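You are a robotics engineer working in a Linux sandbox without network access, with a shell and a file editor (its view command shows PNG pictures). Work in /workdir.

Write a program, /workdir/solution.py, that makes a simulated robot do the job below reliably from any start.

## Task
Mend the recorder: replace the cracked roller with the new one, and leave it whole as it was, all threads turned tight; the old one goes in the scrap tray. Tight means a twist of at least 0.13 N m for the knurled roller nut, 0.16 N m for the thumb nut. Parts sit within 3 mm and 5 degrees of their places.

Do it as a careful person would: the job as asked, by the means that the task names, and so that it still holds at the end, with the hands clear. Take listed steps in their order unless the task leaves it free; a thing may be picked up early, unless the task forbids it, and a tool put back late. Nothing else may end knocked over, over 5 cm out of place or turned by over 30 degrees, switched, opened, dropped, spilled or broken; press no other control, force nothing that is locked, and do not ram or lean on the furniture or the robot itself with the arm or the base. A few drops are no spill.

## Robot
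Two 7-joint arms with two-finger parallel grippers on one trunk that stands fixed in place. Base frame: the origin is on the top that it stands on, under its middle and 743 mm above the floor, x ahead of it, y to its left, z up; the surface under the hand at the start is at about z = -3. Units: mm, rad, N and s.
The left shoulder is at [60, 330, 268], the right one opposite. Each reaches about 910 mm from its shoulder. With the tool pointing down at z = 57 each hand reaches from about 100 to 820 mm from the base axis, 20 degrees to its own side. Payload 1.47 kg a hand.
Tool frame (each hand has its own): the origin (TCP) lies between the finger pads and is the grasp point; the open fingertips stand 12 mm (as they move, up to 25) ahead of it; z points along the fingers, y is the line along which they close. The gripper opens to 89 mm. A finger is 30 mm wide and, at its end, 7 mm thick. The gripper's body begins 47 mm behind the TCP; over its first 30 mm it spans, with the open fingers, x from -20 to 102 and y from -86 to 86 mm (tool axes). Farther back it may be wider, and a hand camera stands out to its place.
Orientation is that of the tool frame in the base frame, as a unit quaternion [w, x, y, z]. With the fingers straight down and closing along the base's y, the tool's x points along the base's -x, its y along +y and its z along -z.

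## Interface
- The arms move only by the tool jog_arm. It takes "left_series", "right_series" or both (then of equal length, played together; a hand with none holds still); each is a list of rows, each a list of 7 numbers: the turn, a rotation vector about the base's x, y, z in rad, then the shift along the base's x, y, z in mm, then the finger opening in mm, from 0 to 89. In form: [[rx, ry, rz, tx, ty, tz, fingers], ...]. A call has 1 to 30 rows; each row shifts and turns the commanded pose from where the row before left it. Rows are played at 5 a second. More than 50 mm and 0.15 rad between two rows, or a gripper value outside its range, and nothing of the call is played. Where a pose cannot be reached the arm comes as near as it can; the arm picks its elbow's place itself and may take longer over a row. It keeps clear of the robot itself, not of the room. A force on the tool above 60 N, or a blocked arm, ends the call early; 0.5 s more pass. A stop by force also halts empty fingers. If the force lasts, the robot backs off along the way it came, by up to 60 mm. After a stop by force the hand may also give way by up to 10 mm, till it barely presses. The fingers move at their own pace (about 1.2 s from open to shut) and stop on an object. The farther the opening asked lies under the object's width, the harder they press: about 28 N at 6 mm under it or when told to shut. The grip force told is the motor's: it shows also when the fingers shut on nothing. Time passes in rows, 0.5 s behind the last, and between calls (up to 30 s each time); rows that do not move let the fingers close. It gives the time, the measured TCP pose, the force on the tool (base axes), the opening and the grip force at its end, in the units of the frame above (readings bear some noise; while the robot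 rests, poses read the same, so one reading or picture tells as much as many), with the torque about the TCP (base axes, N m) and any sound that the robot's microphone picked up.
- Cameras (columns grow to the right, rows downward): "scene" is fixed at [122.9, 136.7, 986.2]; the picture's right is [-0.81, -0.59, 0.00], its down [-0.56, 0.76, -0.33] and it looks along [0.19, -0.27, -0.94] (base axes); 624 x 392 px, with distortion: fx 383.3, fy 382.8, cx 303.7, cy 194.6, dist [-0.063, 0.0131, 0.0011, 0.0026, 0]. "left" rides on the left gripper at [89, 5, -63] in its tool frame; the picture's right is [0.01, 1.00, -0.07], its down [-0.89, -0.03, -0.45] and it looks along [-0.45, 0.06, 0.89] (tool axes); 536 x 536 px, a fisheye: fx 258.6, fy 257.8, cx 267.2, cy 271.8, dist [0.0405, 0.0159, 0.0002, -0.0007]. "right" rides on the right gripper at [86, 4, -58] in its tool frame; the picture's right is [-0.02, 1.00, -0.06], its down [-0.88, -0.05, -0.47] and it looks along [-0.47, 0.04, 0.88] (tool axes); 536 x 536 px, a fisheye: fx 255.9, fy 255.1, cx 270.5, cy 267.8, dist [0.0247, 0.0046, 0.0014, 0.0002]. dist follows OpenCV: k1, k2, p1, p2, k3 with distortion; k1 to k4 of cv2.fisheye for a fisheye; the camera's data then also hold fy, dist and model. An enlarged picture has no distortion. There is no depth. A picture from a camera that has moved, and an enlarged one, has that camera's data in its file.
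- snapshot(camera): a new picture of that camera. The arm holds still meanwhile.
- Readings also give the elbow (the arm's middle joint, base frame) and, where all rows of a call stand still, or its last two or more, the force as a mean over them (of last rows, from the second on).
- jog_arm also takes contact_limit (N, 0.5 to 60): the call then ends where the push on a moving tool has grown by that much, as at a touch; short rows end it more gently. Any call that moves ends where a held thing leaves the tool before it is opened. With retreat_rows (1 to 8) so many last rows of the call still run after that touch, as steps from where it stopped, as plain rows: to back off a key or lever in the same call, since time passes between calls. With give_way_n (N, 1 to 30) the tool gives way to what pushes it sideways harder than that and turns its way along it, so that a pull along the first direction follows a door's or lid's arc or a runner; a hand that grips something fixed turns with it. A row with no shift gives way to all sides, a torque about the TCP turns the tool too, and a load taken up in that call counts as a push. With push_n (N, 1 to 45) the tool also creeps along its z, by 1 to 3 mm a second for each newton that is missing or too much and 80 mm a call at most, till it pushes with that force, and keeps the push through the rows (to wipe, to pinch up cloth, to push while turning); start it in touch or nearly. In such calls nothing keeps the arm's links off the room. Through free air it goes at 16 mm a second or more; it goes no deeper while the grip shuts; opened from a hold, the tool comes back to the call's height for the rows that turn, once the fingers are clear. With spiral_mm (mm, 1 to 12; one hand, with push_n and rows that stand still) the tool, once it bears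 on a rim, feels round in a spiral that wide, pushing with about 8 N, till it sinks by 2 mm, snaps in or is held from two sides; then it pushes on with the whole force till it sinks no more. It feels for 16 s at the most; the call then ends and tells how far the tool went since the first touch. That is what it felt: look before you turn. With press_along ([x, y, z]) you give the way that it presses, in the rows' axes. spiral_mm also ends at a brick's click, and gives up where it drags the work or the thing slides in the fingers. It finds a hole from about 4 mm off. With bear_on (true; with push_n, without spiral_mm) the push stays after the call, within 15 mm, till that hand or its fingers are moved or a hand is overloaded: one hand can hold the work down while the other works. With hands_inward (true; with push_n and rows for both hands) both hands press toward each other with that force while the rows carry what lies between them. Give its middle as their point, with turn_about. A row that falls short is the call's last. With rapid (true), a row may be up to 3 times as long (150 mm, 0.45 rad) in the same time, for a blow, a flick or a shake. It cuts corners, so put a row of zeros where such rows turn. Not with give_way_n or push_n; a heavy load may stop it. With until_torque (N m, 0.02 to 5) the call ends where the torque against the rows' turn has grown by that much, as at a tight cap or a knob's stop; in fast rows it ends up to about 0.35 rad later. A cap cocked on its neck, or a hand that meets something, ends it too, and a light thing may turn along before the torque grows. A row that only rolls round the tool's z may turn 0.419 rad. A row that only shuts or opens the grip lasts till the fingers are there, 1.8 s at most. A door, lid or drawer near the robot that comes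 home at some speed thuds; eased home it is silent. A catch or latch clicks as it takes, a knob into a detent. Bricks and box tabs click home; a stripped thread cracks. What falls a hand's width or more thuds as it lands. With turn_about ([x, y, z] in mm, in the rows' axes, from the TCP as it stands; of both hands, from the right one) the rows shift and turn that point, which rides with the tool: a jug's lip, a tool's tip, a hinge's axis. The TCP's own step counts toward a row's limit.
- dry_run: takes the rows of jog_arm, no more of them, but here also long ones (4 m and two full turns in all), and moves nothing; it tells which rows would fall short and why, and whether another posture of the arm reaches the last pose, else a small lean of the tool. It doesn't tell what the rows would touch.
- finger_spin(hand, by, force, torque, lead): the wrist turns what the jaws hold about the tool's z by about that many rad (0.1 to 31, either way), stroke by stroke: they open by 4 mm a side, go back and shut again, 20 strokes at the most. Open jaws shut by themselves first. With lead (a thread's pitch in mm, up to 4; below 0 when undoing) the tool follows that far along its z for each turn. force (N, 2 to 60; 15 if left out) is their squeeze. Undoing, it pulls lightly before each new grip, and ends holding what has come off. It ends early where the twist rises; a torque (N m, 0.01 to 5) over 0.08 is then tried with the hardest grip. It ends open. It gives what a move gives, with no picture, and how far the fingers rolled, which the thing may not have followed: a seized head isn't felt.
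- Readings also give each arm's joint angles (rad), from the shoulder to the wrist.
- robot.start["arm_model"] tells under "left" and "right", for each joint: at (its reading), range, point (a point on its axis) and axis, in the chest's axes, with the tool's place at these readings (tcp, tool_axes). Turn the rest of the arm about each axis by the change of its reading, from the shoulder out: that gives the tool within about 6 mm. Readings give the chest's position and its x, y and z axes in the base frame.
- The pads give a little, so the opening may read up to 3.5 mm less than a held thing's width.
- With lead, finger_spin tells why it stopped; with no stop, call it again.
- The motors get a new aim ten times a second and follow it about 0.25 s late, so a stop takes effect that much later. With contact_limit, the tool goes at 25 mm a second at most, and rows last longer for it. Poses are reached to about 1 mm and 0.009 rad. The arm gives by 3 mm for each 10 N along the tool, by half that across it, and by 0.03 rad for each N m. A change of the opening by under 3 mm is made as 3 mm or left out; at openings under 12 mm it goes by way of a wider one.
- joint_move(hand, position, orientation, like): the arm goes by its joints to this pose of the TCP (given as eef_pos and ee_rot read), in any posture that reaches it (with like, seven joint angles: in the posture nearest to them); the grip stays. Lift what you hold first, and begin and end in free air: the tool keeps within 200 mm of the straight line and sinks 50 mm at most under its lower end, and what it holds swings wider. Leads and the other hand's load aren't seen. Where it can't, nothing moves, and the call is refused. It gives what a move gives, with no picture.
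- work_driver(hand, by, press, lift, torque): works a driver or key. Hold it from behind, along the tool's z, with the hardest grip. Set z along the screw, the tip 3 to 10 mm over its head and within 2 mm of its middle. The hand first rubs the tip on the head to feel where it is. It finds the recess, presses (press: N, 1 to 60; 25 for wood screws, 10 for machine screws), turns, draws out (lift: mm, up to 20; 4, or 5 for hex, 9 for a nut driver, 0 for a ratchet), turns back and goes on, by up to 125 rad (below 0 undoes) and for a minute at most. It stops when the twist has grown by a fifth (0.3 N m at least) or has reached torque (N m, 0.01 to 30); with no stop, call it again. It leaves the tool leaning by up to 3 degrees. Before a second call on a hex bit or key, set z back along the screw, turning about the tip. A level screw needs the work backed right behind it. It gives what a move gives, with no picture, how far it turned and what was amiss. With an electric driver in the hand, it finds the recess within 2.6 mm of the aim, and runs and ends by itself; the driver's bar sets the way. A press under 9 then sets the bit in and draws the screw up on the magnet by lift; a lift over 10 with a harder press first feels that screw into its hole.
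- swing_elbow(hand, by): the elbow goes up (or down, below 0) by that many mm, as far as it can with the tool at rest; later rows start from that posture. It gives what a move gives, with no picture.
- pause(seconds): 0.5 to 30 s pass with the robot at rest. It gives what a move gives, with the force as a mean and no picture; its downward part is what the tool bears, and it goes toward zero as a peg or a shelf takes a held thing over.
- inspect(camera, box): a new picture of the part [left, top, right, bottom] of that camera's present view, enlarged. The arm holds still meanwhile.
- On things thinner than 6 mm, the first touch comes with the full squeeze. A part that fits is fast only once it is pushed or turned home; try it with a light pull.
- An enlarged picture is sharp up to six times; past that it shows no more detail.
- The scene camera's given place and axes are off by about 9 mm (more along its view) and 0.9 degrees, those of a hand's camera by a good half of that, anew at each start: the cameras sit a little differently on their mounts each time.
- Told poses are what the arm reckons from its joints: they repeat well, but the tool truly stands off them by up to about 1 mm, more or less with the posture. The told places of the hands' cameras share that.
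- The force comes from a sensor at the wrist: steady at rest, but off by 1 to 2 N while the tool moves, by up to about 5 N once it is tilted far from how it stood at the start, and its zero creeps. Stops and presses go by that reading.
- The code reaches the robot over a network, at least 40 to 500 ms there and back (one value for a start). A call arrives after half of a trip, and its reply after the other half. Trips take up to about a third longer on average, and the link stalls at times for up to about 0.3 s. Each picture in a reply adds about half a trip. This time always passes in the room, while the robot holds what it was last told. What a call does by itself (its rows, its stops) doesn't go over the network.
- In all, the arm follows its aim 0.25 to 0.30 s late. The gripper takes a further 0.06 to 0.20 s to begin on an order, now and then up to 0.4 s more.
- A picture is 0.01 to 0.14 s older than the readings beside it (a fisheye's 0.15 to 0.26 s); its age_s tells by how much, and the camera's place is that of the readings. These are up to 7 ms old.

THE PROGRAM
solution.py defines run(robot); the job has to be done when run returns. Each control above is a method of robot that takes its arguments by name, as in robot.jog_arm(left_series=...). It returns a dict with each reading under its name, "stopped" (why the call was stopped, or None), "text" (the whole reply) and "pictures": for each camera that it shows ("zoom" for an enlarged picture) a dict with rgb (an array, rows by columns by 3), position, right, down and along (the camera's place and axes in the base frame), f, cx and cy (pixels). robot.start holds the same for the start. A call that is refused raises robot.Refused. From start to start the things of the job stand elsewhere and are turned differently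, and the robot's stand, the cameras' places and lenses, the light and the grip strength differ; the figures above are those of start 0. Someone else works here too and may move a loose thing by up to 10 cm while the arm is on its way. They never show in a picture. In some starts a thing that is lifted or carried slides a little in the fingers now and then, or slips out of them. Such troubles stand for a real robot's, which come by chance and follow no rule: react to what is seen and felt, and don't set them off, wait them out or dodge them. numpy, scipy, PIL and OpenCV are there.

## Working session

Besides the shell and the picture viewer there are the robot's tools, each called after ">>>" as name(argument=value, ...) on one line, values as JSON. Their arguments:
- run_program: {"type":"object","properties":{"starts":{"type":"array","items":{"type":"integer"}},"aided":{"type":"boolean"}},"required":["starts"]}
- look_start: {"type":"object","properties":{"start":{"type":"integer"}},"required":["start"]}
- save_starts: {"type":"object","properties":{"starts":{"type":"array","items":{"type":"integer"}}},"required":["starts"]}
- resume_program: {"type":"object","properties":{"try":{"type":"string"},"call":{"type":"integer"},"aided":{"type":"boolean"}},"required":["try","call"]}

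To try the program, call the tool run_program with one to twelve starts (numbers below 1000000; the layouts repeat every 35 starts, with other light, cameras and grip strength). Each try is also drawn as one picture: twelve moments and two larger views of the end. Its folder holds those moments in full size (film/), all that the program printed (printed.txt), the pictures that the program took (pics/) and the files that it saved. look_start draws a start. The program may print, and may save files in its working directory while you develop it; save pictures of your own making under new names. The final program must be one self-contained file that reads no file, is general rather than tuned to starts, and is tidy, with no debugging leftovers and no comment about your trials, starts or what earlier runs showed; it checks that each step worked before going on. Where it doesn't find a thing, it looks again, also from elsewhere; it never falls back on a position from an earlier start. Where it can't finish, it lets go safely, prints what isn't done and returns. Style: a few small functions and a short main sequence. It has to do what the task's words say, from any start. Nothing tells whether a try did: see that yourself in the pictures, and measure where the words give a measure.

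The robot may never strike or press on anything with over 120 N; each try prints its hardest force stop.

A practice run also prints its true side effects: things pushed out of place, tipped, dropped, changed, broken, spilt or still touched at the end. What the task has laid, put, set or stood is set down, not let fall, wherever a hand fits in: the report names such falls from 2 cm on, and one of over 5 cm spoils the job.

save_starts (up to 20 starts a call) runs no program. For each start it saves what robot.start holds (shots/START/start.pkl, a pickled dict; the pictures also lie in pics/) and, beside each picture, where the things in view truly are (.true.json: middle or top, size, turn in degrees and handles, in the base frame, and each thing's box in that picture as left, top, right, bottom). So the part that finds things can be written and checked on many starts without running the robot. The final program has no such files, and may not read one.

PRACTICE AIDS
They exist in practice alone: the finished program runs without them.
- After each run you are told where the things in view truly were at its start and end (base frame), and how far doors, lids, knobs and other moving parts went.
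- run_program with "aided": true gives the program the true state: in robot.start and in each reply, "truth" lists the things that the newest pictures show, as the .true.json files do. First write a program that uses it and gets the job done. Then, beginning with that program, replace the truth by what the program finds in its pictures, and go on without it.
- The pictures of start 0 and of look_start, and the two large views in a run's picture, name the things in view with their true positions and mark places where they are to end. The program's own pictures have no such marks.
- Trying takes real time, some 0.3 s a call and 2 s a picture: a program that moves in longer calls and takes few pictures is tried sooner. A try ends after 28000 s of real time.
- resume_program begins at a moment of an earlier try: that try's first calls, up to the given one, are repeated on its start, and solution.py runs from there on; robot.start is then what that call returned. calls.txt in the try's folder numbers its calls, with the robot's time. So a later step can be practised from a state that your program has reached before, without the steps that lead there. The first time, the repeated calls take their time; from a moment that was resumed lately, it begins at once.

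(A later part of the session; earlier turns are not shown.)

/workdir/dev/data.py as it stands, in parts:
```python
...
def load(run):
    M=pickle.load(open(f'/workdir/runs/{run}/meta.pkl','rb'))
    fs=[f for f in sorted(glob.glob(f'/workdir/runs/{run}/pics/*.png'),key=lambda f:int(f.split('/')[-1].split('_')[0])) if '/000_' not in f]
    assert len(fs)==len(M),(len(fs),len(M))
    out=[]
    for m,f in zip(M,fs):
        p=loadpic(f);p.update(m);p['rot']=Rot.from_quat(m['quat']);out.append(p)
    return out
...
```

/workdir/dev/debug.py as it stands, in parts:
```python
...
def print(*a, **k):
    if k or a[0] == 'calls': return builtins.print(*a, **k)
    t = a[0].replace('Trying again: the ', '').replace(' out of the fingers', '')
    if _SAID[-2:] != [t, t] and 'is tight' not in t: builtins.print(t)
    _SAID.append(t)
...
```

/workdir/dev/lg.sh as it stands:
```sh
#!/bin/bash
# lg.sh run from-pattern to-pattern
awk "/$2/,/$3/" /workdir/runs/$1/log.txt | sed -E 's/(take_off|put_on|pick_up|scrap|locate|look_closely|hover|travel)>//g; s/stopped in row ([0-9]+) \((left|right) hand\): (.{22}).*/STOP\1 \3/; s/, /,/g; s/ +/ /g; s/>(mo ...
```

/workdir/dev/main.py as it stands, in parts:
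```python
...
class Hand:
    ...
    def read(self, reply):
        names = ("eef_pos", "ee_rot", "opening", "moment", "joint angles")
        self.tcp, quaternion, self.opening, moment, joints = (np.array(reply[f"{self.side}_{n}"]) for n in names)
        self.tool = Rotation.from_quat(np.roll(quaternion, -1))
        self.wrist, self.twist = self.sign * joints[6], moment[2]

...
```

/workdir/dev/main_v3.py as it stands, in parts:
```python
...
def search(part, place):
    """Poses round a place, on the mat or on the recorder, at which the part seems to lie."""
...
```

```bash
cd /workdir && dev/lg.sh 027_start116 "===== put_on washer" "===== put_on head" | grep -v "screw_down" | head -150
```

```text
===== put_on washer call 307 t 572.8 seat [226.34 43.15 105.68 -0. 0. 0. ]
308 578.1 l find_seat>sight_pin>move>steer [226.1,42.8,185.2] tl [0 0] j7 1.672 op 36.8 F [0.2,0.5,0.9] Mz 0.01
309 579.4 l find_seat>sight_pin>move>steer [227.3,43.4,168.5] tl [-1 -1] j7 1.665 op 36.8 F [0.7,0.4,0.8] Mz 0.02
310 580.5 l find_seat>sight_pin>move>steer [226.7,42.5,168.5] tl [-4 0] j7 1.192 op 36.8 F [-0.1,0.3,0.3] Mz 0.02
311 find_seat>sight_pin>spot>best_fit>scout>look [223,279,294,338] (536,536)
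 fit 50 [226.43 42.83 112.63] d [ 0.09 -0.32 1.08] ang [60.8 0. 0. ] score 0.75
312 582.0 l find_seat>sight_pin>move>steer [226.4,42.6,168.7] tl [ 0 -3] j7 1.646 op 36.8 F [0.3,0.0,0.6] Mz 0.0
313 find_seat>sight_pin>spot>best_fit>scout>look [229,283,290,333] (536,536)
 fit 51 [226.03 44.01 113.48] d [-0.31 0.85 1.93] ang [89. 0. 0.] score 0.78
314 583.6 l find_seat>sight_pin>move>steer [226.5,43.0,168.9] tl [ 1 -5] j7 2.154 op 36.8 F [0.0,0.0,0.4] Mz 0.01
315 find_seat>sight_pin>spot>best_fit>scout>look [225,278,296,338] (536,536)
 fit 52 [225.38 43.6 114.1 ] d [-0.95 0.44 2.54] ang [118.3 0. 0. ] score 0.78
316 584.9 l seize>move>steer [226.4,43.4,184.9] tl [ 1 -5] j7 2.155 op 36.8 F [-0.1,0.2,0.3] Mz 0.02
317 588.4 l seize>move>steer [397.9,419.6,184.5] tl [3 0] j7 0.873 op 36.8 F [0.5,0.1,0.6] Mz 0.01
318 594.5 l seize>move>steer [397.2,419.6,67.6] tl [3 0] j7 0.941 op 36.8 F [0.6,0.3,0.7] Mz 0.01
319 seize>spot>best_fit>scout>look [198,256,321,360] (536,536)
 fit 53 [397.84 420.13 15.23] d [0.7 0.25 0.92] ang [90.4 0. 0. ] score 0.84
320 595.7 l seize>straddle>move>steer [398.3,420.2,67.5] tl [3 0] j7 0.944 op 36.8 F [0.0,0.4,0.8] Mz 0.02
321 596.8 l seize>straddle>settle>move>steer [397.5,419.6,60.2] tl [-4 1] j7 0.965 op 36.8 F [-0.2,0.3,0.7] Mz 0.02
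322 597.7 l seize>straddle>settle>move>steer [398.3,418.7,57.8] tl [-1 1] j7 0.977 op 36.8 F [0.2,0.1,0.7] Mz 0.02
323 598.6 l seize>straddle>settle>move>steer [398.3,420.2,57.7] tl [-1 1] j7 0.976 op 36.8 F [0.4,0.1,0.6] Mz 0.01
324 599.4 l seize>straddle>settle>move>steer [397.5,419.4,57.6] tl [-1 1] j7 0.974 op 36.8 F [0.5,0.5,0.4] Mz 0.02
325 601.4 l seize>straddle>touch>feel [397.9,419.4,37.2] tl [-1 1] j7 1.018 op 36.8 F [0.5,0.5,0.8] Mz 0.0
326 602.9 l seize>straddle>touch>feel [398.0,419.8,33.9] tl [-1 1] j7 1.005 op 36.8 F [0.5,0.1,1.1] Mz 0.01 STOP4 the force on the tool 
327 603.8 l seize>straddle>move>steer [397.7,419.5,35.3] tl [-1 1] j7 1.012 op 36.8 F [0.0,0.0,0.7] Mz 0.01
328 605.1 l seize>grasp [397.7,419.4,35.3] tl [-1 1] j7 1.012 op 28.1 F [0.2,0.1,1.0] Mz 0.01
329 606.2 l feel [397.5,419.0,40.1] tl [-1 1] j7 1.028 op 28.1 F [0.2,0.3,0.4] Mz 0.0
330 607.7 l move>steer [397.7,418.8,184.2] tl [0 3] j7 0.88 op 28.1 F [0.5,0.3,0.8] Mz 0.02
331 611.8 l move>steer [225.1,41.5,183.5] tl [-1 1] j7 1.745 op 28.1 F [0.2,0.0,0.6] Mz 0.01
332 613.7 l move>steer [226.6,42.1,152.9] tl [-3 0] j7 1.728 op 28.1 F [0.0,0.7,0.6] Mz 0.01
333 check_hold>spot>best_fit>scout>look [174,284,346,412] (536,536)
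 TRUE nylon washer [227.0,43.0,129.0] yaw -90.0 tilt 0 [126.0,131.0]
 fit 54 [226.75 43.18 132.88] d [0.21 1.08 0.84] ang [89.9 0. 0. ] score 0.66
334 check_hold>spot>best_fit>scout>look [174,284,346,412] (536,536)
 TRUE nylon washer [227.0,43.0,129.0] yaw -90.0 tilt 0 [126.0,132.0]
 fit 55 [226.73 42.64 132.43] d [0.19 0.54 0.39] ang [89.9 -1. 0. ] score 0.68
335 615.8 l settle>move>steer [226.3,42.2,143.6] tl [-3 0] j7 1.726 op 28.1 F [0.4,-0.1,1.0] Mz 0.02
336 616.7 l settle>move>steer [225.6,41.5,140.7] tl [-3 0] j7 1.728 op 28.1 F [0.1,0.2,0.9] Mz 0.02
337 617.5 l settle>move>steer [225.6,41.6,140.7] tl [-3 0] j7 1.728 op 28.1 F [0.1,0.3,0.9] Mz 0.02
338 check_hold>spot>best_fit>scout>look [174,283,347,412] (536,536)
 TRUE nylon washer [225.0,42.0,117.0] yaw -90.0 tilt 0 [114.0,119.0]
 fit 56 [225.8 42.59 120.82] d [0.05 0.79 0.97] ang [90.2 0. 0. ] score 0.68
339 check_hold>spot>best_fit>scout>look [174,283,347,412] (536,536)
 fit 57 [225.74 41.68 119.87] d [-0.01 -0.11 0.03] ang [90.2 -1.2 0.2] score 0.68
340 620.6 l slide_home>feel [225.8,41.6,131.7] tl [-3 0] j7 1.724 op 28.1 F [0.3,0.2,1.4] Mz 0.02 STOP8 the force on the tool 
341 623.3 l slide_home [226.0,41.9,130.1] tl [-3 0] j7 1.724 op 28.1 F [0.2,0.7,0.7] Mz 0.02
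342 628.3 l slide_home [225.3,43.0,126.9] tl [14 -3] j7 1.737 op 28.1 F [0.9,0.7,1.2] Mz 0.0 the left tool went since the first touch: [-0.9,1.0,0.0] STOP10 it sank and b
343 629.6 l release [225.3,43.0,126.9] tl [14 -3] j7 1.737 op 36.8 F [0.0,0.4,0.7] Mz 0.0
344 630.5 l move>steer [225.4,42.7,158.4] tl [ 1 -4] j7 1.747 op 36.8 F [0.1,0.4,0.6] Mz 0.02
345 631.4 l move>steer [226.4,42.3,158.8] tl [ 1 -1] j7 1.747 op 36.8 F [0.4,0.3,0.9] Mz 0.02
346 spot>best_fit>scout>look [198,256,320,361] (536,536)
 TRUE new roller [226.0,43.0,91.0] yaw -72.0 tilt 0 [83.0,100.0]
 TRUE nylon washer [225.0,43.0,103.0] yaw -90.0 tilt 0 [100.0,105.0]
 fit 58 [225.71 43.72 107.01] d [-0.33 1.59 1.33] ang [90.2 0. 0. ] score 0.84
===== put_on roller nut call 346 t 631.4 seat [226.34 43.15 117.01 -0. 0. 0. ]
347 633.2 l find_seat>sight_pin>move>steer [226.3,42.3,170.3] tl [ 1 -1] j7 1.751 op 28.8 F [0.5,0.1,0.1] Mz 0.01
348 634.1 l find_seat>sight_pin>move>steer [225.8,42.7,170.2] tl [-4 1] j7 1.745 op 28.8 F [0.7,-0.1,0.5] Mz 0.02
349 635.2 l find_seat>sight_pin>move>steer [226.1,42.6,170.1] tl [-3 1] j7 1.281 op 28.8 F [0.2,0.3,0.5] Mz 0.01
350 find_seat>sight_pin>spot>best_fit>scout>look [225,277,295,336] (536,536)
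 fit 59 [225.97 42.05 110.91] d [-0.37 -1.11 -0.64] ang [61.1 0. 0. ] score 0.63
351 636.8 l find_seat>sight_pin>move>steer [226.6,43.2,170.1] tl [0 3] j7 1.707 op 28.8 F [0.1,0.2,0.8] Mz 0.01
352 find_seat>sight_pin>spot>best_fit>scout>look [229,283,289,333] (536,536)
 fit 60 [226.49 46.67 117.96] d [0.15 3.52 6.41] ang [87.8 0. 0. ] score 0.58
353 638.4 l find_seat>sight_pin>move>steer [226.3,43.1,170.0] tl [0 0] j7 2.206 op 28.8 F [0.2,0.1,0.8] Mz 0.02
354 find_seat>sight_pin>spot>best_fit>scout>look [225,278,296,337] (536,536)
 fit 61 [226.5 41.3 110.8] d [ 0.17 -1.85 -0.76] ang [118.9 0. 0. ] score 0.69
355 639.7 l seize>move>steer [226.3,43.3,184.5] tl [0 0] j7 2.211 op 28.8 F [0.0,0.8,0.8] Mz 0.01
356 643.0 l seize>move>steer [397.4,376.1,183.9] tl [0 0] j7 0.955 op 28.8 F [0.3,0.2,0.8] Mz 0.01
357 648.4 l seize>move>steer [397.6,375.2,68.7] tl [-3 0] j7 1.0 op 28.8 F [0.2,0.1,0.5] Mz 0.01
358 seize>spot>best_fit>scout>look [206,271,314,358] (536,536)
 fit 62 [397.52 376.05 20.6 ] d [ 0.1 -0.07 0.01] ang [89.9 0. 0. ] score 0.80
359 650.5 l seize>straddle>move>steer [397.6,376.5,68.6] tl [0 0] j7 0.998 op 28.8 F [0.2,0.5,0.5] Mz 0.0
360 651.6 l seize>straddle>settle>move>steer [397.1,376.9,61.3] tl [-3 0] j7 0.993 op 28.8 F [0.2,0.2,0.4] Mz 0.01
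361 652.6 l seize>straddle>settle>move>steer [397.7,375.6,58.8] tl [-3 0] j7 1.002 op 28.8 F [0.0,0.0,0.9] Mz 0.01
362 653.5 l seize>straddle>settle>move>steer [397.6,375.8,58.7] tl [-3 0] j7 1.002 op 28.8 F [0.1,-0.1,0.9] Mz 0.01
363 655.4 l seize>straddle>touch>feel [397.4,375.7,37.6] tl [-3 0] j7 1.037 op 28.8 F [0.3,0.3,0.8] Mz 0.02
364 656.9 l seize>straddle>touch>feel [398.1,376.1,34.5] tl [0 0] j7 1.038 op 28.8 F [-0.1,-0.1,1.7] Mz 0.01 STOP4 the force on the tool 
365 657.8 l seize>straddle>move>steer [397.8,376.0,36.8] tl [-3 0] j7 1.038 op 28.8 F [0.1,0.1,0.7] Mz 0.01
366 659.1 l seize>grasp [397.9,376.1,36.8] tl [-3 0] j7 1.038 op 19.1 F [0.2,0.3,0.6] Mz 0.0
367 660.2 l feel [397.8,376.2,42.1] tl [0 0] j7 1.035 op 19.1 F [-0.1,0.3,0.5] Mz 0.0
368 661.7 l move>steer [397.2,375.9,184.3] tl [0 0] j7 0.96 op 19.1 F [0.2,0.2,0.9] Mz 0.02
369 665.7 l move>steer [225.9,41.6,183.9] tl [3 0] j7 1.763 op 19.1 F [0.6,0.2,0.6] Mz 0.01
370 667.6 l move>steer [226.5,42.4,154.0] tl [3 0] j7 1.747 op 19.1 F [0.1,0.4,0.4] Mz 0.01
371 668.9 l move>steer [226.0,42.1,153.8] tl [4 1] j7 2.834 op 19.1 F [0.3,0.3,0.7] Mz 0.01
372 check_hold>spot>best_fit>scout>look [172,297,339,418] (536,536)
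 TRUE knurled roller nut [226.0,42.0,132.0] yaw 167.0 tilt 0 [126.0,137.0]
 fit 63 [225.99 42.17 138.27] d [-0.08 0.06 0.6 ] ang [156.4 0. 0. ] score 0.59
373 check_hold>spot>best_fit>scout>look [172,297,339,418] (536,536)
 TRUE knurled roller nut [226.0,42.0,131.0] yaw 167.0 tilt 0 [126.0,137.0]
 fit 64 [226.56 41.82 137.57] d [ 0.49 -0.3 -0.1 ] ang [156.4 -0.3 -0.7] score 0.60
374 670.9 l settle>move>steer [225.7,42.3,145.3] tl [ 4 -1] j7 2.834 op 19.1 F [0.1,0.4,0.3] Mz 0.01
375 671.8 l settle>move>steer [225.7,42.2,142.1] tl [4 1] j7 2.836 op 19.1 F [0.0,-0.1,0.4] Mz 0.0
376 check_hold>spot>best_fit>scout>look [173,298,339,418] (536,536)
 TRUE knurled roller nut [226.0,43.0,120.0] yaw 167.0 tilt 0 [114.0,125.0]
 fit 65 [226.06 42.37 126. ] d [-0.26 0.37 0.03] ang [156.3 0. 0. ] score 0.57
377 check_hold>spot>best_fit>scout>look [173,298,339,418] (536,536)
 TRUE knurled roller nut [226.0,43.0,120.0] yaw 167.0 tilt 0 [114.0,126.0]
 fit 66 [226.96 41.97 125.09] d [ 0.65 -0.03 -0.88] ang [156.3 -0.1 -1.2] score 0.59
378 673.9 l start_thread>touch>feel [225.7,42.5,140.8] tl [4 1] j7 2.834 op 19.1 F [0.1,0.2,0.5] Mz 0.0 STOP3 the force on the tool 
TROUBLE the roller nut missed its pin
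379 675.1 l feel [225.7,42.5,140.8] tl [3 3] j7 2.834 op 19.1 F [-0.1,-0.6,0.6] Mz 0.0 STOP2 the force on the tool 
380 676.4 l release [225.7,42.5,140.7] tl [3 3] j7 2.836 op 28.3 F [0.5,0.0,0.4] Mz 0.02
TROUBLE the roller nut sticks
381 677.3 l seize>move>steer [225.7,42.7,184.3] tl [-1 -4] j7 2.841 op 28.3 F [0.1,-0.1,0.4] Mz 0.02
382 678.6 l seize>move>steer [226.7,42.1,183.8] tl [-7 4] j7 1.777 op 28.3 F [-0.4,0.4,0.5] Mz 0.02
383 680.0 l seize>move>steer [226.2,42.2,165.4] tl [7 1] j7 1.78 op 28.3 F [0.2,0.0,0.5] Mz 0.01
384 seize>spot>best_fit>scout>look [206,273,313,359] (536,536)
 TRUE knurled roller nut [226.0,43.0,118.0] yaw 168.0 tilt 0 [112.0,124.0]
 fit 67 [226.07 42.87 124.46] d [-0.15 0.75 7.45] ang [90.7 0. 0. ] score 0.80
385 682.0 l seize>settle>move>steer [226.0,42.2,143.9] tl [4 1] j7 1.773 op 28.3 F [-0.1,0.2,0.4] Mz 0.0
386 682.9 l seize>settle>move>steer [226.5,43.4,140.2] tl [ 0 -6] j7 1.759 op 28.3 F [0.4,0.4,0.6] Mz 0.01
387 683.9 l seize>settle>move>steer [225.8,42.7,140.7] tl [ 0 -3] j7 1.763 op 28.3 F [0.5,0.3,0.2] Mz 0.01
388 686.9 l seize>unscrew>regrip>move>steer [225.7,42.5,140.8] tl [-2 0] j7 -2.367 op 28.3 F [0.3,0.2,0.6] Mz 0.01
389 688.2 l seize>unscrew>regrip>grasp [226.1,42.5,140.8] tl [-2 0] j7 -2.365 op 19.1 F [0.1,0.0,0.5] Mz 0.01
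390 691.7 l seize>unscrew>stroke>steer [226.0,42.7,141.9] tl [-3 4] j7 2.328 op 19.6 F [-0.2,0.0,0.7] Mz -0.06
391 692.8 l seize>unscrew>feel [226.0,42.7,141.9] tl [-3 4] j7 2.33 op 19.6 F [-0.1,0.1,0.5] Mz 0.0 STOP2 the force on the tool 
392 694.1 l seize>unscrew>regrip>release [226.0,42.7,141.8] tl [-3 4] j7 2.33 op 28.3 F [0.3,0.1,0.6] Mz 0.01
393 697.6 l seize>unscrew>regrip>move>steer [225.8,42.3,141.7] tl [-2 -4] j7 -2.337 op 28.3 F [0.0,0.3,0.7] Mz 0.0
394 699.1 l seize>unscrew>regrip>grasp [226.0,42.6,141.7] tl [-2 -2] j7 -2.328 op 19.6 F [0.0,1.8,0.9] Mz -0.03
395 702.6 l seize>unscrew>stroke>steer [226.1,42.6,141.7] tl [-4 2] j7 2.323 op 19.6 F [1.1,-0.3,0.6] Mz -0.06
396 703.9 l seize>unscrew>feel [226.1,42.6,141.7] tl [-4 2] j7 2.325 op 19.6 F [0.4,0.3,0.7] Mz 0.01 STOP3 the force on the tool 
397 705.2 l seize>unscrew>regrip>release [226.1,42.6,141.7] tl [-4 2] j7 2.325 op 28.3 F [0.5,0.4,0.8] Mz 0.02
398 708.6 l seize>unscrew>regrip>move>steer [226.1,42.8,141.4] tl [-2 -2] j7 -2.33 op 28.3 F [0.2,0.3,0.6] Mz 0.0
399 709.9 l seize>unscrew>regrip>grasp [226.3,42.7,141.7] tl [-2 -2] j7 -2.328 op 19.6 F [0.5,0.0,0.8] Mz -0.03
400 713.4 l seize>unscrew>stroke>steer [226.1,42.6,142.6] tl [-1 3] j7 2.332 op 19.6 F [0.6,0.3,0.5] Mz -0.14
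401 714.7 l seize>unscrew>feel [226.1,42.6,142.6] tl [-3 4] j7 2.332 op 19.6 F [0.1,0.5,0.6] Mz -0.02 STOP3 the force on the tool 
402 716.0 l seize>unscrew>regrip>release [226.1,42.6,142.6] tl [-3 4] j7 2.332 op 28.3 F [0.2,0.3,0.4] Mz 0.01
403 719.4 l seize>unscrew>regrip>move>steer [226.1,42.8,142.2] tl [-2 -2] j7 -2.334 op 28.3 F [0.0,0.1,0.9] Mz 0.01
404 720.7 l seize>unscrew>regrip>grasp [226.2,42.7,143.1] tl [-2 -2] j7 -2.334 op 19.6 F [0.5,-0.9,0.6] Mz -0.02
405 724.2 l seize>unscrew>stroke>steer [226.1,42.6,143.7] tl [-1 3] j7 2.332 op 19.6 F [0.1,0.6,0.5] Mz -0.13
406 725.5 l seize>unscrew>feel [226.3,42.6,143.9] tl [-1 3] j7 2.334 op 19.6 F [-0.2,0.4,0.6] Mz 0.01 STOP3 the force on the tool 
407 726.8 l seize>unscrew>regrip>release [226.2,42.6,143.8] tl [-1 3] j7 2.334 op 28.3 F [-0.2,0.0,0.7] Mz 0.0
408 730.3 l seize>unscrew>regrip>move>steer [226.0,42.5,143.6] tl [2 0] j7 -2.33 op 28.3 F [0.5,0.2,1.0] Mz 0.01
409 731.7 l seize>unscrew>regrip>grasp [226.2,42.5,143.7] tl [2 0] j7 -2.327 op 19.6 F [0.3,0.3,0.7] Mz 0.0
410 735.2 l seize>unscrew>stroke>steer [225.8,42.8,145.5] tl [-2 1] j7 2.33 op 19.6 F [0.5,0.3,0.1] Mz 0.01
411 737.1 l seize>unscrew>feel [225.6,42.9,151.2] tl [-2 1] j7 2.328 op 19.6 F [0.1,0.2,0.3] Mz 0.03
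412 738.2 l feel [225.6,42.5,156.0] tl [-4 0] j7 2.33 op 19.6 F [0.2,0.4,0.5] Mz 0.01
413 739.1 l set_down>move>steer [225.4,42.8,185.1] tl [-4 0] j7 2.342 op 19.6 F [0.0,0.5,0.2] Mz 0.01
414 743.0 l set_down>move>steer [396.7,377.3,184.8] tl [6 0] j7 1.016 op 19.6 F [0.4,0.3,0.3] Mz 0.01
415 748.3 l set_down>move>steer [396.3,376.0,68.2] tl [3 0] j7 1.105 op 19.6 F [0.5,0.3,0.2] Mz 0.01
416 750.3 l set_down>touch>feel [396.7,376.2,41.8] tl [6 0] j7 1.222 op 19.6 F [0.1,0.5,0.4] Mz 0.02
417 751.6 l set_down>touch>feel [396.7,376.1,40.5] tl [3 0] j7 1.243 op 19.6 F [-0.3,0.0,1.5] Mz 0.02 STOP3 the force on the tool 
418 752.9 l set_down>release [396.7,376.0,40.4] tl [3 0] j7 1.243 op 28.3 F [0.3,0.2,0.6] Mz 0.01
419 753.8 l set_down>move>steer [396.5,376.3,68.9] tl [-1 7] j7 1.11 op 28.3 F [0.1,0.2,0.5] Mz 0.0
420 754.8 l set_down>move>steer [396.6,376.6,68.5] tl [3 0] j7 1.093 op 28.3 F [-0.1,0.5,0.6] Mz -0.01
421 set_down>spot>best_fit>scout>look [206,273,314,359] (536,536)
 TRUE knurled roller nut [397.0,376.0,15.0] yaw 74.0 tilt 0 [9.0,20.0]
 fit 68 [398.02 376.89 20.64] d [1.05 0.24 0.05] ang [90.3 0. 0. ] score 0.80
422 756.5 l find_seat>sight_pin>move>steer [396.7,376.2,183.6] tl [6 0] j7 1.007 op 28.3 F [0.4,0.1,0.3] Mz 0.01
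423 759.8 l find_seat>sight_pin>move>steer [227.9,43.3,183.6] tl [ 1 -4] j7 1.78 op 28.3 F [-0.2,0.0,0.4] Mz 0.0
```

```bash
cd /workdir && grep "^CAL" runs/027_start116/log.txt; dev/lg.sh 027_start116 "===== put_on roller nut" "===== put_on head" | grep -B4 -A1 "start_thread" | grep -v look | tail -22;  dev/lg.sh 027_start116 "===== put_on head" "===== put_on left" | grep -v "move>steer\|look \|feel" | head -100
```

```text
CAL left [-1.31  0.31 -3.68] [ 0.07 -0.35  0.05] [226.4   74.16   9.16  -0.     0.     0.  ] k 1.0301
CAL right [-1.97  0.36  1.98] [-0.02  0.54  0.01] [226.03  74.45   9.24  -0.01   0.     0.  ] k 1.0271
 fit 65 [226.06 42.37 126. ] d [-0.26 0.37 0.03] ang [156.3 0. 0. ] score 0.57
 TRUE knurled roller nut [226.0,43.0,120.0] yaw 167.0 tilt 0 [114.0,126.0]
 fit 66 [226.96 41.97 125.09] d [ 0.65 -0.03 -0.88] ang [156.3 -0.1 -1.2] score 0.59
378 673.9 l start_thread>touch>feel [225.7,42.5,140.8] tl [4 1] j7 2.834 op 19.1 F [0.1,0.2,0.5] Mz 0.0 STOP3 the force on the tool 
TROUBLE the roller nut missed its pin
--
 TRUE knurled roller nut [226.0,43.0,119.0] yaw 138.0 tilt 1 [114.0,125.0]
 fit 75 [226.17 42.14 125.65] d [ 0.37 0.01 -0.51] ang [154.1 0. 0. ] score 0.59
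 fit 76 [226.98 41.71 124.81] d [ 1.18 -0.41 -1.35] ang [154.1 0.2 -1.1] score 0.61
455 802.7 l start_thread>touch>feel [225.9,42.5,141.4] tl [1 4] j7 2.817 op 19.6 F [0.2,0.3,0.8] Mz 0.01 STOP3 the force on the tool 
TROUBLE the roller nut missed its pin
--
 TRUE knurled roller nut [226.0,43.0,120.0] yaw 110.0 tilt 1 [114.0,126.0]
 fit 85 [226.68 42.64 125.91] d [0.34 0.37 0.04] ang [152.5 0. 0. ] score 0.54
 fit 86 [226.91 42.41 125.65] d [ 0.57 0.13 -0.22] ang [152.5 -0.5 -0.1] score 0.53
529 921.9 l start_thread>touch>feel [226.9,42.2,140.4] tl [-3 -5] j7 2.815 op 19.6 F [-0.2,0.2,0.8] Mz 0.01 STOP3 the force on the tool 
530 922.8 l start_thread>steer [226.9,42.2,140.4] tl [-3 -5] j7 2.815 op 19.6 F [-0.7,0.9,3.1] Mz 0.01
531 926.4 l start_thread>stroke>steer [227.3,42.6,139.1] tl [-2 -2] j7 -2.292 op 19.6 F [-0.6,2.1,4.7] Mz 0.01
532 928.0 l start_thread>feel [227.4,42.6,139.1] tl [-4 -2] j7 -2.286 op 19.6 F [-0.1,0.4,0.7] Mz 0.01 STOP5 the force on the tool 
533 929.3 l screw_down>regrip>release [227.4,42.6,139.0] tl [-4 -2] j7 -2.286 op 28.3 F [-0.2,0.5,0.6] Mz 0.0
===== put_on head cover call 581 t 1024.2 seat [226.4 74.16 128.55 -0. 0. 0. ]
 fit 88 [226.55 -1.48 136.27] d [ 0.3 -0.95 -0.42] ang [61. 0. 0.] score 0.77
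 fit 89 [226.62 -2.16 136.03] d [ 0.37 -1.63 -0.65] ang [86.9 0. 0. ] score 0.77
 fit 90 [229.88 -6.39 128.13] d [ 3.63 -5.87 -8.56] ang [119.3 0. 0. ] score 0.64
 fit 91 [225.06 145.24 132.07] d [-1.49 -3.6 -4.61] ang [60.8 0. 0. ] score 0.56
 fit 92 [226.9 149.07 137.73] d [0.35 0.23 1.04] ang [85.7 0. 0. ] score 0.74
 fit 93 [226.58 149.12 137.8 ] d [0.03 0.28 1.11] ang [118.8 0. 0. ] score 0.64
 fit 94 [295.23 337.97 39.67] d [0.48 1.73 2.7 ] ang [0.9 0. 0. ] score 0.55
607 1056.0 l seize>grasp [295.1,337.0,48.2] tl [0 3] j7 1.161 op 60.0 F [0.3,0.3,0.5] Mz 0.0
 TRUE head cover [228.0,73.0,163.0] yaw -90.0 tilt 15 [142.0,184.0]
 fit 95 [227.49 73.1 173.02] d [ 0.29 0. -6.36] ang [-0. 0. 0.] score 0.42
 fit 96 [227.37 73.1 173.78] d [ 0.17 0. -5.6 ] ang [-0. -0.3 0.1] score 0.44
 TRUE head cover [227.0,74.0,157.0] yaw -90.0 tilt 14 [136.0,178.0]
 fit 97 [227.03 74.18 167.24] d [ 0.08 0.41 -0.18] ang [-0.3 0. 0. ] score 0.43
 fit 98 [226.05 74.21 167.98] d [-0.91 0.44 0.56] ang [-0. -0.8 -5.6] score 0.53
TROUBLE the head cover sits askew in the fingers
625 1082.1 l set_down>release [295.0,336.0,48.0] tl [1 4] j7 1.194 op 69.7 F [0.1,0.5,0.4] Mz 0.01
 TRUE head cover [295.0,336.0,30.0] yaw -90.0 tilt 15 [9.0,50.0]
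 fit 99 [294.01 337.01 39.86] d [-0.9 0.32 2.89] ang [0. 0. 0.] score 0.55
 fit 100 [226.53 -1.87 136.23] d [-0.14 -0.43 -0.46] ang [61.2 0. 0. ] score 0.73
 fit 101 [226.82 -1.97 135.97] d [ 0.15 -0.53 -0.71] ang [86.1 0. 0. ] score 0.77
 fit 102 [228.78 -5.03 130.52] d [ 2.11 -3.58 -6.17] ang [117.8 0. 0. ] score 0.64
 fit 103 [226.82 148.19 136.61] d [-0.09 -0.17 -0.07] ang [61. 0. 0.] score 0.60
 fit 104 [226.52 148.71 137.42] d [-0.38 0.34 0.73] ang [85.4 0. 0. ] score 0.71
 fit 105 [226.48 148.51 137.36] d [-0.42 0.14 0.67] ang [117.9 0. 0. ] score 0.65
 fit 106 [294.02 336.69 39.26] d [ 0. -0.32 -0.61] ang [-0. 0. 0.] score 0.54
655 1118.7 l seize>grasp [293.8,337.2,47.9] tl [0 3] j7 1.236 op 60.0 F [-0.5,0.4,1.5] Mz 0.06
 TRUE head cover [227.0,72.0,163.0] yaw -90.0 tilt 15 [142.0,184.0]
 fit 107 [226.74 71.62 174.05] d [ 0.34 -1.29 -5.53] ang [0.2 0. 0. ] score 0.44
 fit 108 [226.53 71.74 173.52] d [ 0.13 -1.17 -6.06] ang [ 0. -0.6 -2. ] score 0.47
TROUBLE the head cover sits askew in the fingers
667 1141.5 l set_down>release [295.4,336.5,47.7] tl [1 1] j7 1.286 op 69.7 F [-0.2,0.4,0.7] Mz 0.0
 TRUE head cover [295.0,335.0,30.0] yaw -90.0 tilt 15 [9.0,50.0]
 fit 109 [294.97 335.31 41.12] d [ 0.06 -1.38 4.15] ang [0.1 0. 0. ] score 0.49
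 fit 110 [226.17 -1.9 135.79] d [-0.6 -0.37 -0.9 ] ang [61.9 0. 0. ] score 0.74
 fit 111 [226.48 -2.13 135.48] d [-0.28 -0.6 -1.21] ang [86.8 0. 0. ] score 0.71
 fit 112 [229.64 -6.33 128.1 ] d [ 2.87 -4.8 -8.58] ang [118.6 0. 0. ] score 0.63
 fit 113 [226.75 148.27 136.75] d [0.04 0.08 0.06] ang [61.2 0. 0. ] score 0.63
 fit 114 [227.04 149.07 137.72] d [0.33 0.88 1.03] ang [86.1 0. 0. ] score 0.71
 fit 115 [226.55 148.66 137.38] d [-0.15 0.47 0.69] ang [118.7 0. 0. ] score 0.63
 fit 116 [294.64 335.3 40.31] d [-0.33 -0.01 -0.81] ang [0.2 0. 0. ] score 0.57
695 1176.3 l seize>grasp [294.4,335.9,48.6] tl [-1 -1] j7 1.332 op 59.6 F [-0.6,0.2,1.4] Mz 0.06
 TRUE head cover [227.0,73.0,162.0] yaw -90.0 tilt 15 [141.0,184.0]
 fit 117 [225.12 73.09 177.99] d [-1.98 -0.61 -1.8 ] ang [-0. 0. 0.] score 0.46
 fit 118 [226.15 73.07 173.3 ] d [-0.95 -0.63 -6.48] ang [ 0.1 -0.2 -6. ] score 0.49
TROUBLE the head cover sits askew in the fingers
707 1198.9 l set_down>release [295.0,335.9,48.6] tl [3 0] j7 1.375 op 70.4 F [0.0,0.2,1.2] Mz 0.0
 TRUE head cover [296.0,335.0,30.0] yaw -90.0 tilt 15 [9.0,50.0]
 fit 119 [295.01 336.12 40. ] d [ 0.1 -0.57 3.02] ang [0.1 0. 0. ] score 0.55
 fit 120 [225.53 -3.43 132.55] d [-0.97 -2.13 -4.13] ang [60.8 0. 0. ] score 0.70
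 fit 121 [226.66 -1.43 136. ] d [ 0.16 -0.13 -0.69] ang [85.8 0. 0. ] score 0.67
 fit 122 [230.63 -8.02 126.42] d [ 4.13 -6.72 -10.27] ang [117.9 0. 0. ] score 0.61
 fit 123 [226.86 148.7 137.07] d [0.07 0.47 0.39] ang [61.3 0. 0. ] score 0.59
 fit 124 [226.88 148.92 137.65] d [0.09 0.69 0.96] ang [85.2 0. 0. ] score 0.69
 fit 125 [226.27 148.12 136.98] d [-0.52 -0.11 0.29] ang [117.8 0. 0. ] score 0.67
 fit 126 [294.82 335.98 39.18] d [-0.19 -0.14 -0.82] ang [0.1 0. 0. ] score 0.54
735 1232.5 l seize>grasp [295.3,336.3,47.5] tl [ 0 -3] j7 1.412 op 60.0 F [0.0,0.4,0.5] Mz -0.01
 TRUE head cover [227.0,73.0,163.0] yaw -90.0 tilt 14 [142.0,184.0]
 fit 127 [226.73 73.15 174.07] d [-0.17 -0.44 -5.61] ang [0.5 0. 0. ] score 0.45
 TRUE head cover [227.0,73.0,163.0] yaw -90.0 tilt 15 [142.0,184.0]
 fit 128 [226.13 73.24 173.48] d [-0.77 -0.36 -6.2 ] ang [ 0.5 -0. -4.7] score 0.50
TROUBLE the head cover sits askew in the fingers
747 1253.7 l set_down>release [295.3,336.0,47.6] tl [ 0 -3] j7 1.433 op 69.7 F [-0.1,0.4,0.7] Mz 0.0
 fit 129 [294.2 335.7 37.5] d [-0.72 -0.99 0.52] ang [-0. 0. 0.] score 0.55
 fit 130 [226.3 -2.12 135.02] d [-0.4 -1.17 -1.67] ang [61.7 0. 0. ] score 0.73
 fit 131 [226.66 -1.75 135.38] d [-0.04 -0.81 -1.31] ang [86.6 0. 0. ] score 0.62
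 fit 132 [230.17 -7.1 127.49] d [ 3.47 -6.16 -9.19] ang [118.4 0. 0. ] score 0.62
 fit 133 [224.07 143.43 129.74] d [-2.66 -4.79 -6.95] ang [60.9 0. 0. ] score 0.54
 fit 134 [226.81 148.41 136.83] d [0.08 0.19 0.14] ang [85.6 0. 0. ] score 0.69
 fit 135 [226.02 148.74 137.36] d [-0.71 0.52 0.68] ang [117.8 0. 0. ] score 0.65
 fit 136 [291.41 335.72 28.83] d [-2.78 0.46 -8.14] ang [0.2 0. 0. ] score 0.47
TROUBLE the fingers cannot get down beside the head cover
 TRUE thumb nut [330.0,336.0,16.0] yaw 166.0 tilt 0 [9.0,22.0]
 fit 137 [291.72 331.18 29.83] d [-2.16 -2.36 -3.02] ang [ 0.4 -0.6 -4.8] score 0.52
 fit 138 [290.16 337.52 60.25] d [-3.72 3.98 27.4 ] ang [-4.4 0.3 1.3] score 0.44
 fit 139 [284.52 337.59 108.62] d [-6.04 -9.49 24.26] ang [-0. -2.1 0.1] score 0.54
 fit 140 [296.71 350.25 85.75] d [6.15 3.16 1.39] ang [ 4.9 1.4 -1.9] score 0.52
 fit 141 [291.65 333.78 43.27] d [ -0.89 6.62 -21.51] ang [ -0.4 1.7 -13.5] score 0.73
 fit 142 [289.18 337.97 62.33] d [-3.36 10.81 -2.45] ang [-3.9 3.5 1.7] score 0.46
 fit 143 [294.08 335.61 40.09] d [ 2.42 1.83 -3.18] ang [ 0.3 -0.5 1. ] score 0.57
804 1336.9 l seize>grasp [293.8,335.5,47.7] tl [0 3] j7 1.492 op 60.0 F [-0.5,0.3,1.2] Mz 0.06
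809 1343.8 l set_down>release [295.0,336.3,47.7] tl [0 3] j7 1.478 op 69.7 F [-0.5,0.4,0.6] Mz 0.0
 fit 144 [294.23 336.15 37.32] d [-0.68 -0.55 0.35] ang [-0. 0. 0.] score 0.50
 fit 145 [226.11 -1.64 136.04] d [-0.67 -0.7 -0.65] ang [60.8 0. 0. ] score 0.76
 fit 146 [226.67 -1.9 135.71] d [-0.12 -0.95 -0.98] ang [87.2 0. 0. ] score 0.64
 fit 147 [230.32 -6.78 126.98] d [ 3.53 -5.84 -9.71] ang [119.1 0. 0. ] score 0.63
 fit 148 [226.52 148.03 136.3 ] d [ 0.01 -0.28 -0.39] ang [61.3 0. 0. ] score 0.63
 fit 149 [226.89 148.76 136.94] d [0.37 0.45 0.25] ang [85.7 0. 0. ] score 0.69
 fit 150 [226.45 148.67 137.29] d [-0.07 0.35 0.6 ] ang [117.8 0. 0. ] score 0.65
 fit 151 [294.2 336.21 39.88] d [-0.03 0.35 2.9 ] ang [-0. 0. 0.] score 0.59
837 1377.2 l seize>grasp [293.7,336.2,47.3] tl [-3 0] j7 1.497 op 60.0 F [-0.6,0.3,1.0] Mz 0.04
 TRUE head cover [227.0,73.0,164.0] yaw -90.0 tilt 15 [143.0,185.0]
 fit 152 [226.82 73.29 174.15] d [-0.18 -0.11 -5.33] ang [0.3 0. 0. ] score 0.43
 fit 153 [225.87 73.31 174.21] d [-1.13 -0.1 -5.27] ang [ 0.4 -0. -5.4] score 0.50
TROUBLE the head cover sits askew in the fingers
849 1398.8 l set_down>release [295.2,336.3,47.3] tl [ 1 -4] j7 1.504 op 69.7 F [-0.1,0.4,0.7] Mz 0.01
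 fit 154 [294.5 336.42 40.44] d [-0.42 -0.27 3.46] ang [-0.5 0. 0. ] score 0.51
 fit 155 [226.61 -1.07 136.78] d [0.09 0.15 0.09] ang [61.5 0. 0. ] score 0.75
 fit 156 [226.66 -1.54 135.93] d [ 0.14 -0.33 -0.75] ang [87.7 0. 0. ] score 0.63
 fit 157 [230.26 -7.16 127.24] d [ 3.74 -5.94 -9.45] ang [118.2 0. 0. ] score 0.61
```

```bash
cd /workdir && dev/lg.sh 027_start116 "===== take_off left" "===== take_off roller" | grep -v "unscrew\|look " | tail -48;  dev/lg.sh 027_start116 "^849 " "XXX" | grep  "TRUE\|TROUBLE\|=====\|grasp" | grep -v "regrip" | head -50
```

```text
===== take_off left thumb nut call 97 t 168.6 seat [226.55 148.84 142.04 -0. 0. 0. ]
98 170.3 l seize>move>steer [397.2,292.3,188.9] tl [4 1] j7 1.145 op 32.9 F [0.2,-0.1,0.6] Mz 0.0
99 172.0 l seize>move>steer [226.5,148.5,188.6] tl [4 1] j7 1.567 op 32.9 F [0.4,0.2,0.6] Mz 0.02
 fit 28 [226.58 149.49 142.66] d [0.03 0.65 0.62] ang [90.3 0. 0. ] score 0.80
101 174.2 l seize>settle>move>steer [226.9,149.2,158.4] tl [-3 0] j7 1.566 op 32.9 F [0.1,0.6,0.5] Mz 0.01
102 175.1 l seize>settle>move>steer [226.4,149.0,156.5] tl [-3 0] j7 1.564 op 32.9 F [0.2,0.1,0.6] Mz 0.02
103 176.0 l seize>settle>move>steer [226.4,149.0,156.6] tl [-3 0] j7 1.564 op 32.9 F [0.3,0.0,0.4] Mz 0.02
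104 176.8 l seize>settle>move>steer [226.6,149.2,155.6] tl [-3 0] j7 1.564 op 32.9 F [0.1,-0.2,0.4] Mz 0.01
135 246.3 l feel [226.4,149.5,172.8] tl [4 3] j7 2.166 op 23.7 F [0.2,0.2,-0.3] Mz -0.01
136 247.2 l set_down>move>steer [226.2,149.8,184.1] tl [4 3] j7 2.166 op 23.7 F [0.3,0.1,-0.4] Mz 0.0
137 250.1 l set_down>move>steer [397.6,336.3,184.5] tl [ 1 -4] j7 1.044 op 23.7 F [0.1,0.2,0.1] Mz 0.0
138 255.4 l set_down>move>steer [396.9,335.5,69.4] tl [-1 1] j7 1.07 op 23.7 F [0.1,0.2,0.0] Mz 0.01
139 257.7 l set_down>touch>feel [396.6,335.5,41.0] tl [-1 1] j7 1.084 op 23.7 F [-0.1,0.1,-0.1] Mz 0.02
140 259.3 l set_down>touch>feel [396.6,334.7,36.3] tl [-4 1] j7 1.087 op 23.7 F [-0.4,0.0,0.0] Mz 0.01 STOP5 the force on the tool 
141 260.4 l set_down>release [396.6,334.8,36.3] tl [-4 1] j7 1.087 op 32.9 F [-0.4,0.1,0.2] Mz 0.01
142 261.3 l set_down>move>steer [397.0,334.8,70.3] tl [0 3] j7 1.08 op 32.9 F [0.0,0.5,0.2] Mz 0.0
143 262.2 l set_down>move>steer [396.2,335.1,70.0] tl [-1 1] j7 1.072 op 32.9 F [0.0,0.3,0.2] Mz 0.01
 TRUE thumb nut [396.0,335.0,16.0] yaw 112.0 tilt 0 [9.0,22.0]
 TRUE thumb nut [331.0,336.0,16.0] yaw 166.0 tilt 0 [9.0,22.0]
 fit 29 [396.49 335.39 22.79] d [-0.4 -0.06 0.13] ang [90.3 0. 0. ] score 0.77
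===== take_off head cover call 144 t 262.2 seat [226.4 74.16 128.55 -0. 0. 0. ]
145 263.9 l seize>move>steer [396.2,334.7,184.4] tl [0 3] j7 1.052 op 69.7 F [0.4,0.6,0.4] Mz 0.02
146 266.8 l seize>move>steer [226.3,75.3,183.5] tl [-3 0] j7 1.709 op 69.7 F [0.0,0.1,0.2] Mz 0.0
147 268.7 l seize>move>steer [226.1,73.9,172.2] tl [-3 0] j7 1.709 op 69.7 F [0.1,0.1,0.3] Mz 0.0
 fit 30 [226.3 74.64 129.31] d [-0.1 0.49 0.76] ang [0.3 0. 0. ] score 0.69
149 271.6 l seize>settle>move>steer [226.1,73.5,133.8] tl [-3 0] j7 1.698 op 69.7 F [0.1,-0.2,0.6] Mz 0.01
150 272.5 l seize>settle>move>steer [226.3,73.6,130.5] tl [-3 0] j7 1.691 op 69.7 F [0.2,0.0,0.7] Mz 0.01
151 273.4 l seize>settle>move>steer [226.3,73.6,130.7] tl [-3 0] j7 1.691 op 69.7 F [0.1,-0.1,0.7] Mz 0.01
152 275.4 l seize>grasp [226.4,73.5,130.7] tl [-3 0] j7 1.695 op 55.9 F [0.1,0.1,0.7] Mz 0.03
153 278.9 l feel [226.4,74.5,171.3] tl [0 0] j7 1.714 op 55.9 F [-0.1,0.1,-0.4] Mz 0.0
154 279.9 l skirt_posts>move>steer [226.3,74.8,186.8] tl [-3 0] j7 1.719 op 55.9 F [0.3,0.3,-0.5] Mz 0.01
155 281.2 l skirt_posts>move>steer [295.5,74.2,187.6] tl [-3 0] j7 1.613 op 55.9 F [0.4,0.4,-0.4] Mz 0.0
156 284.1 l set_down>move>steer [294.1,337.4,183.6] tl [ 0 -3] j7 1.004 op 55.9 F [-0.4,0.0,-0.7] Mz 0.0
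157 289.2 l set_down>move>steer [294.3,337.2,80.5] tl [ 0 -3] j7 1.042 op 55.9 F [-0.3,-0.6,-0.1] Mz 0.01
158 291.8 l set_down>touch>feel [295.3,337.1,52.3] tl [ 3 -3] j7 1.133 op 55.9 F [-0.3,0.4,1.1] Mz 0.02 STOP10 the force on the tool 
159 293.0 l set_down>release [295.3,337.1,52.3] tl [ 3 -3] j7 1.133 op 70.4 F [0.1,0.1,0.8] Mz 0.01
160 293.9 l set_down>move>steer [295.1,336.8,80.5] tl [ 3 -3] j7 1.141 op 70.4 F [0.3,0.3,0.3] Mz 0.01
161 294.8 l set_down>move>steer [295.1,336.8,80.7] tl [ 1 -4] j7 1.133 op 70.4 F [0.2,-0.1,0.7] Mz 0.01
 TRUE head cover [296.0,337.0,30.0] yaw -89.0 tilt 15 [9.0,50.0]
 fit 31 [294.75 337.92 38.98] d [-0.17 1.23 2. ] ang [0.4 0. 0. ] score 0.53
===== take_off roller nut call 162 t 294.8 seat [226.34 43.15 117.01 -0. 0. 0. ]
876 1431.2 l seize>grasp [294.5,336.2,48.8] tl [6 0] j7 1.539 op 59.6 F [-0.7,0.4,4.2] Mz -0.08
 TRUE head cover [227.0,73.0,162.0] yaw -90.0 tilt 14 [142.0,183.0]
TROUBLE the head cover sits askew in the fingers
915 1486.9 l seize>grasp [294.8,336.3,47.5] tl [3 0] j7 1.585 op 60.0 F [-0.6,-0.3,0.9] Mz 0.05
 TRUE head cover [228.0,73.0,164.0] yaw -90.0 tilt 14 [143.0,184.0]
TROUBLE the head cover sits askew in the fingers
 TRUE head cover [296.0,336.0,30.0] yaw -90.0 tilt 15 [9.0,50.0]
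954 1542.4 l seize>grasp [294.7,338.5,48.7] tl [ 0 -3] j7 1.6 op 59.6 F [-0.1,0.1,0.4] Mz 0.0
 TRUE head cover [227.0,72.0,162.0] yaw -90.0 tilt 14 [141.0,183.0]
 TRUE head cover [228.0,72.0,162.0] yaw -90.0 tilt 14 [141.0,183.0]
 TRUE head cover [229.0,74.0,153.0] yaw -90.0 tilt 14 [132.0,174.0]
 TRUE head cover [227.0,73.0,157.0] yaw -90.0 tilt 15 [137.0,178.0]
 TRUE head cover [226.0,74.0,114.0] yaw -90.0 tilt 0 [100.0,128.0]
===== put_on left thumb nut call 980 t 1576.5 seat [226.55 148.84 142.04 -0. 0. 0. ]
999 1603.6 l seize>grasp [397.1,335.8,37.1] tl [-4 -7] j7 1.539 op 23.7 F [0.3,-0.2,0.6] Mz 0.02
 TRUE thumb nut [227.0,149.0,157.0] yaw 158.0 tilt 1 [150.0,164.0]
 TRUE thumb nut [227.0,148.0,157.0] yaw 158.0 tilt 1 [151.0,164.0]
 TRUE thumb nut [227.0,149.0,145.0] yaw 158.0 tilt 1 [139.0,152.0]
 TRUE thumb nut [227.0,149.0,135.0] yaw 36.0 tilt 0 [128.0,142.0]
===== put_on right thumb nut call 1060 t 1709.4 seat [226.25 -0.52 142.04 -0. 0. 0. ]
1094 1769.6 l seize>grasp [331.9,335.8,37.0] tl [4 7] j7 1.45 op 23.2 F [-0.3,-0.5,0.7] Mz 0.01
 TRUE thumb nut [227.0,-1.0,158.0] yaw -156.0 tilt 0 [151.0,165.0]
 TRUE thumb nut [227.0,-1.0,158.0] yaw -157.0 tilt 0 [151.0,165.0]
 TRUE thumb nut [227.0,0.0,145.0] yaw -157.0 tilt 0 [139.0,152.0]
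 TRUE thumb nut [227.0,-1.0,146.0] yaw -157.0 tilt 0 [139.0,153.0]
 TRUE thumb nut [226.0,-1.0,135.0] yaw 91.0 tilt 0 [128.0,142.0]
```

```bash
cd /workdir && cat dev/nat2.py | head -40; cat > dev/moved.py <<'E'
import re,glob,sys,numpy as np
for f in sorted(glob.glob('/workdir/runs/0*/log.txt')):
    run=f.split('/')[-2]
    if int(run[:3])<int(sys.argv[1]): continue
    L=open(f).read().split('\n'); step='';rest={};out=[]; dirty=set(); cur=''
    for l in L:
        if l.startswith('====='):
            w=l.split(' call')[0].split(' ',2); step=w[1]; cur=w[2] if len(w)>2 else ''
        if l.startswith('DROP') or 'slipped' in l: rest.pop(cur,None)
        m=re.match(r'\d+ [\d.]+ [lr] (\S+) \[(.*?)\]',l)
        if m:
            p=np.array(eval('['+m[2]+']'))
            if m[1].endswith('set_down>release>grip'): rest[cur]=p
            if m[1].endswith('seize>grasp>grip') or m[1].endswith('pick_up>grasp>grip'):
                if cur in rest:
                    d=(p-rest.pop(cur))[:2]
                    if np.hypot(*d)>20: out.append(f'{cur} {d.round()}')
    new=[eval(re.search(r'\[.*?\]',l)[0]) for l in L if 'TRUE new roller' in l]
    new=[n for n in new if n[2]<30]
    if len(new)>1 and np.hypot(*(np.array(new[1])-new[0])[:2])>10: out.append(f'NEW {(np.array(new[1])-new[0])[:2]}')
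    if out: print(run,out)
E
python3 dev/moved.py 10; ls -d runs/0{1,2}*/ | wc -l
```

```text
import glob,re,sys,numpy as np
np.set_printoptions(precision=0,suppress=True,linewidth=200)
tot=0;car=0
for d in sorted(glob.glob('/workdir/runs/0[1-9]*/log.txt')):
    run=d.split('/')[-2]
    if int(run[:3])<int(sys.argv[1]): continue
    L=open(d).read().split('\n');cal=[l for l in L if l.startswith('CAL left')]
    if not cal: continue
    rp=np.array(re.findall(r'\[([^\]]*)\]',cal[0])[-1].split(),float);k=float(cal[0].split()[-1]);c,s=np.cos(rp[3]),np.sin(rp[3])
    to=lambda p:(np.array(p)-rp[:3])@np.array([[c,-s,0],[s,c,0],[0,0,1]])/k
    pos=lambda l:to(eval(re.search(r'\[.*?\]',l).group()))
    car+=sum('pick_up>feel' in l for l in L)
    for i,l in enumerate(L):
        if l.startswith('TROUBLE') and 'slipped' in l:
            calls=[j for j in range(max(i-60,0),i) if ' op ' in L[j]]
            if any('DROP' in x for x in L[calls[-2]:i]) or L[calls[-1]].split()[3]=='grip': continue
            g=[j for j in calls if 'grasp>grip' in L[j]][-1];name=l.split('the ')[1].split(' slip')[0]
            key=name.replace('left ','').replace('right ','')
            T=[x for x in L[i:i+25] if 'TRUE' in x and key in x][:1]
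            a,b=L[calls[-2]],L[calls[-1]];t0=float(L[g].split()[1]);tot+=1
            print(run[:3],run[9:],name[-10:],b.split()[3].replace('>steer','').replace('>travel>move','')[-24:],'t%.0f-%.0f'%(float(a.split()[1])-t0,float(b.split()[1])-t0),pos(a),pos(b),'->',*[(str(pos(t)),t.split('tilt ')[1].split()[0]) for t in T])
print(tot,car)
018_start17 ['right thumb nut [-12.  60.]']
018_start2 ['NEW [ 54. -55.]']
018_start8 ['roller nut [-30.  -0.]']
020_start24 ['head cover [-91.  24.]']
023_start0 ['NEW [-103.   14.]']
023_start11 ['NEW [-119.    3.]']
023_start15 ['NEW [-104.   62.]']
023_start19 ['NEW [-108.   13.]']
023_start3 ['NEW [-118.  -37.]']
023_start33 ['NEW [-96.  45.]']
023_start5 ['right thumb nut [-128. -273.]', 'right thumb nut [  -0. -244.]', 'NEW [-108.    4.]']
023_start6 ['right thumb nut [-203. -201.]', 'right thumb nut [ -88. -259.]', 'NEW [-105.   51.]']
025_start11 ['NEW [44. 41.]']
027_start113 ['NEW [-39.  -9.]']
027_start115 ['NEW [-69. -20.]']
027_start116 ['right thumb nut [-65.  43.]']
116
```

```bash
cd /workdir && cat > /tmp/seq.py <<'E'
import sys,glob,cv2,numpy as np,json
run,a,b=sys.argv[1],int(sys.argv[2]),int(sys.argv[3])
calls=[l.split() for l in open(f'runs/{run}/calls.txt')]
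ins=[int(c[0]) for c in calls if c[3]=='inspect']
pics=sorted(glob.glob(f'runs/{run}/pics/*_zoom.png'),key=lambda p:int(p.split('/')[-1].split('_')[0]))
print(len(ins),len(pics)); ims=[]
for n,p in zip(ins,pics):
    if a<=n<=b:
        im=cv2.resize(cv2.imread(p),(250,250)); im=(255*(im/255)**.7).astype(np.uint8); j=json.load(open(p[:-4]+'.json'))
        cv2.putText(im,f"{n} z{j['position'][2]:.0f}",(3,18),0,.6,(0,255,255),2); ims.append(im)
while len(ims)%6: ims.append(ims[0]*0)
cv2.imwrite('dev/m.png',np.vstack([np.hstack(ims[i:i+6]) for i in range(0,len(ims),6)]))
E
python3 /tmp/seq.py 026_start113 360 500; cp /tmp/seq.py dev/seq.py
```

```text
141 141
```

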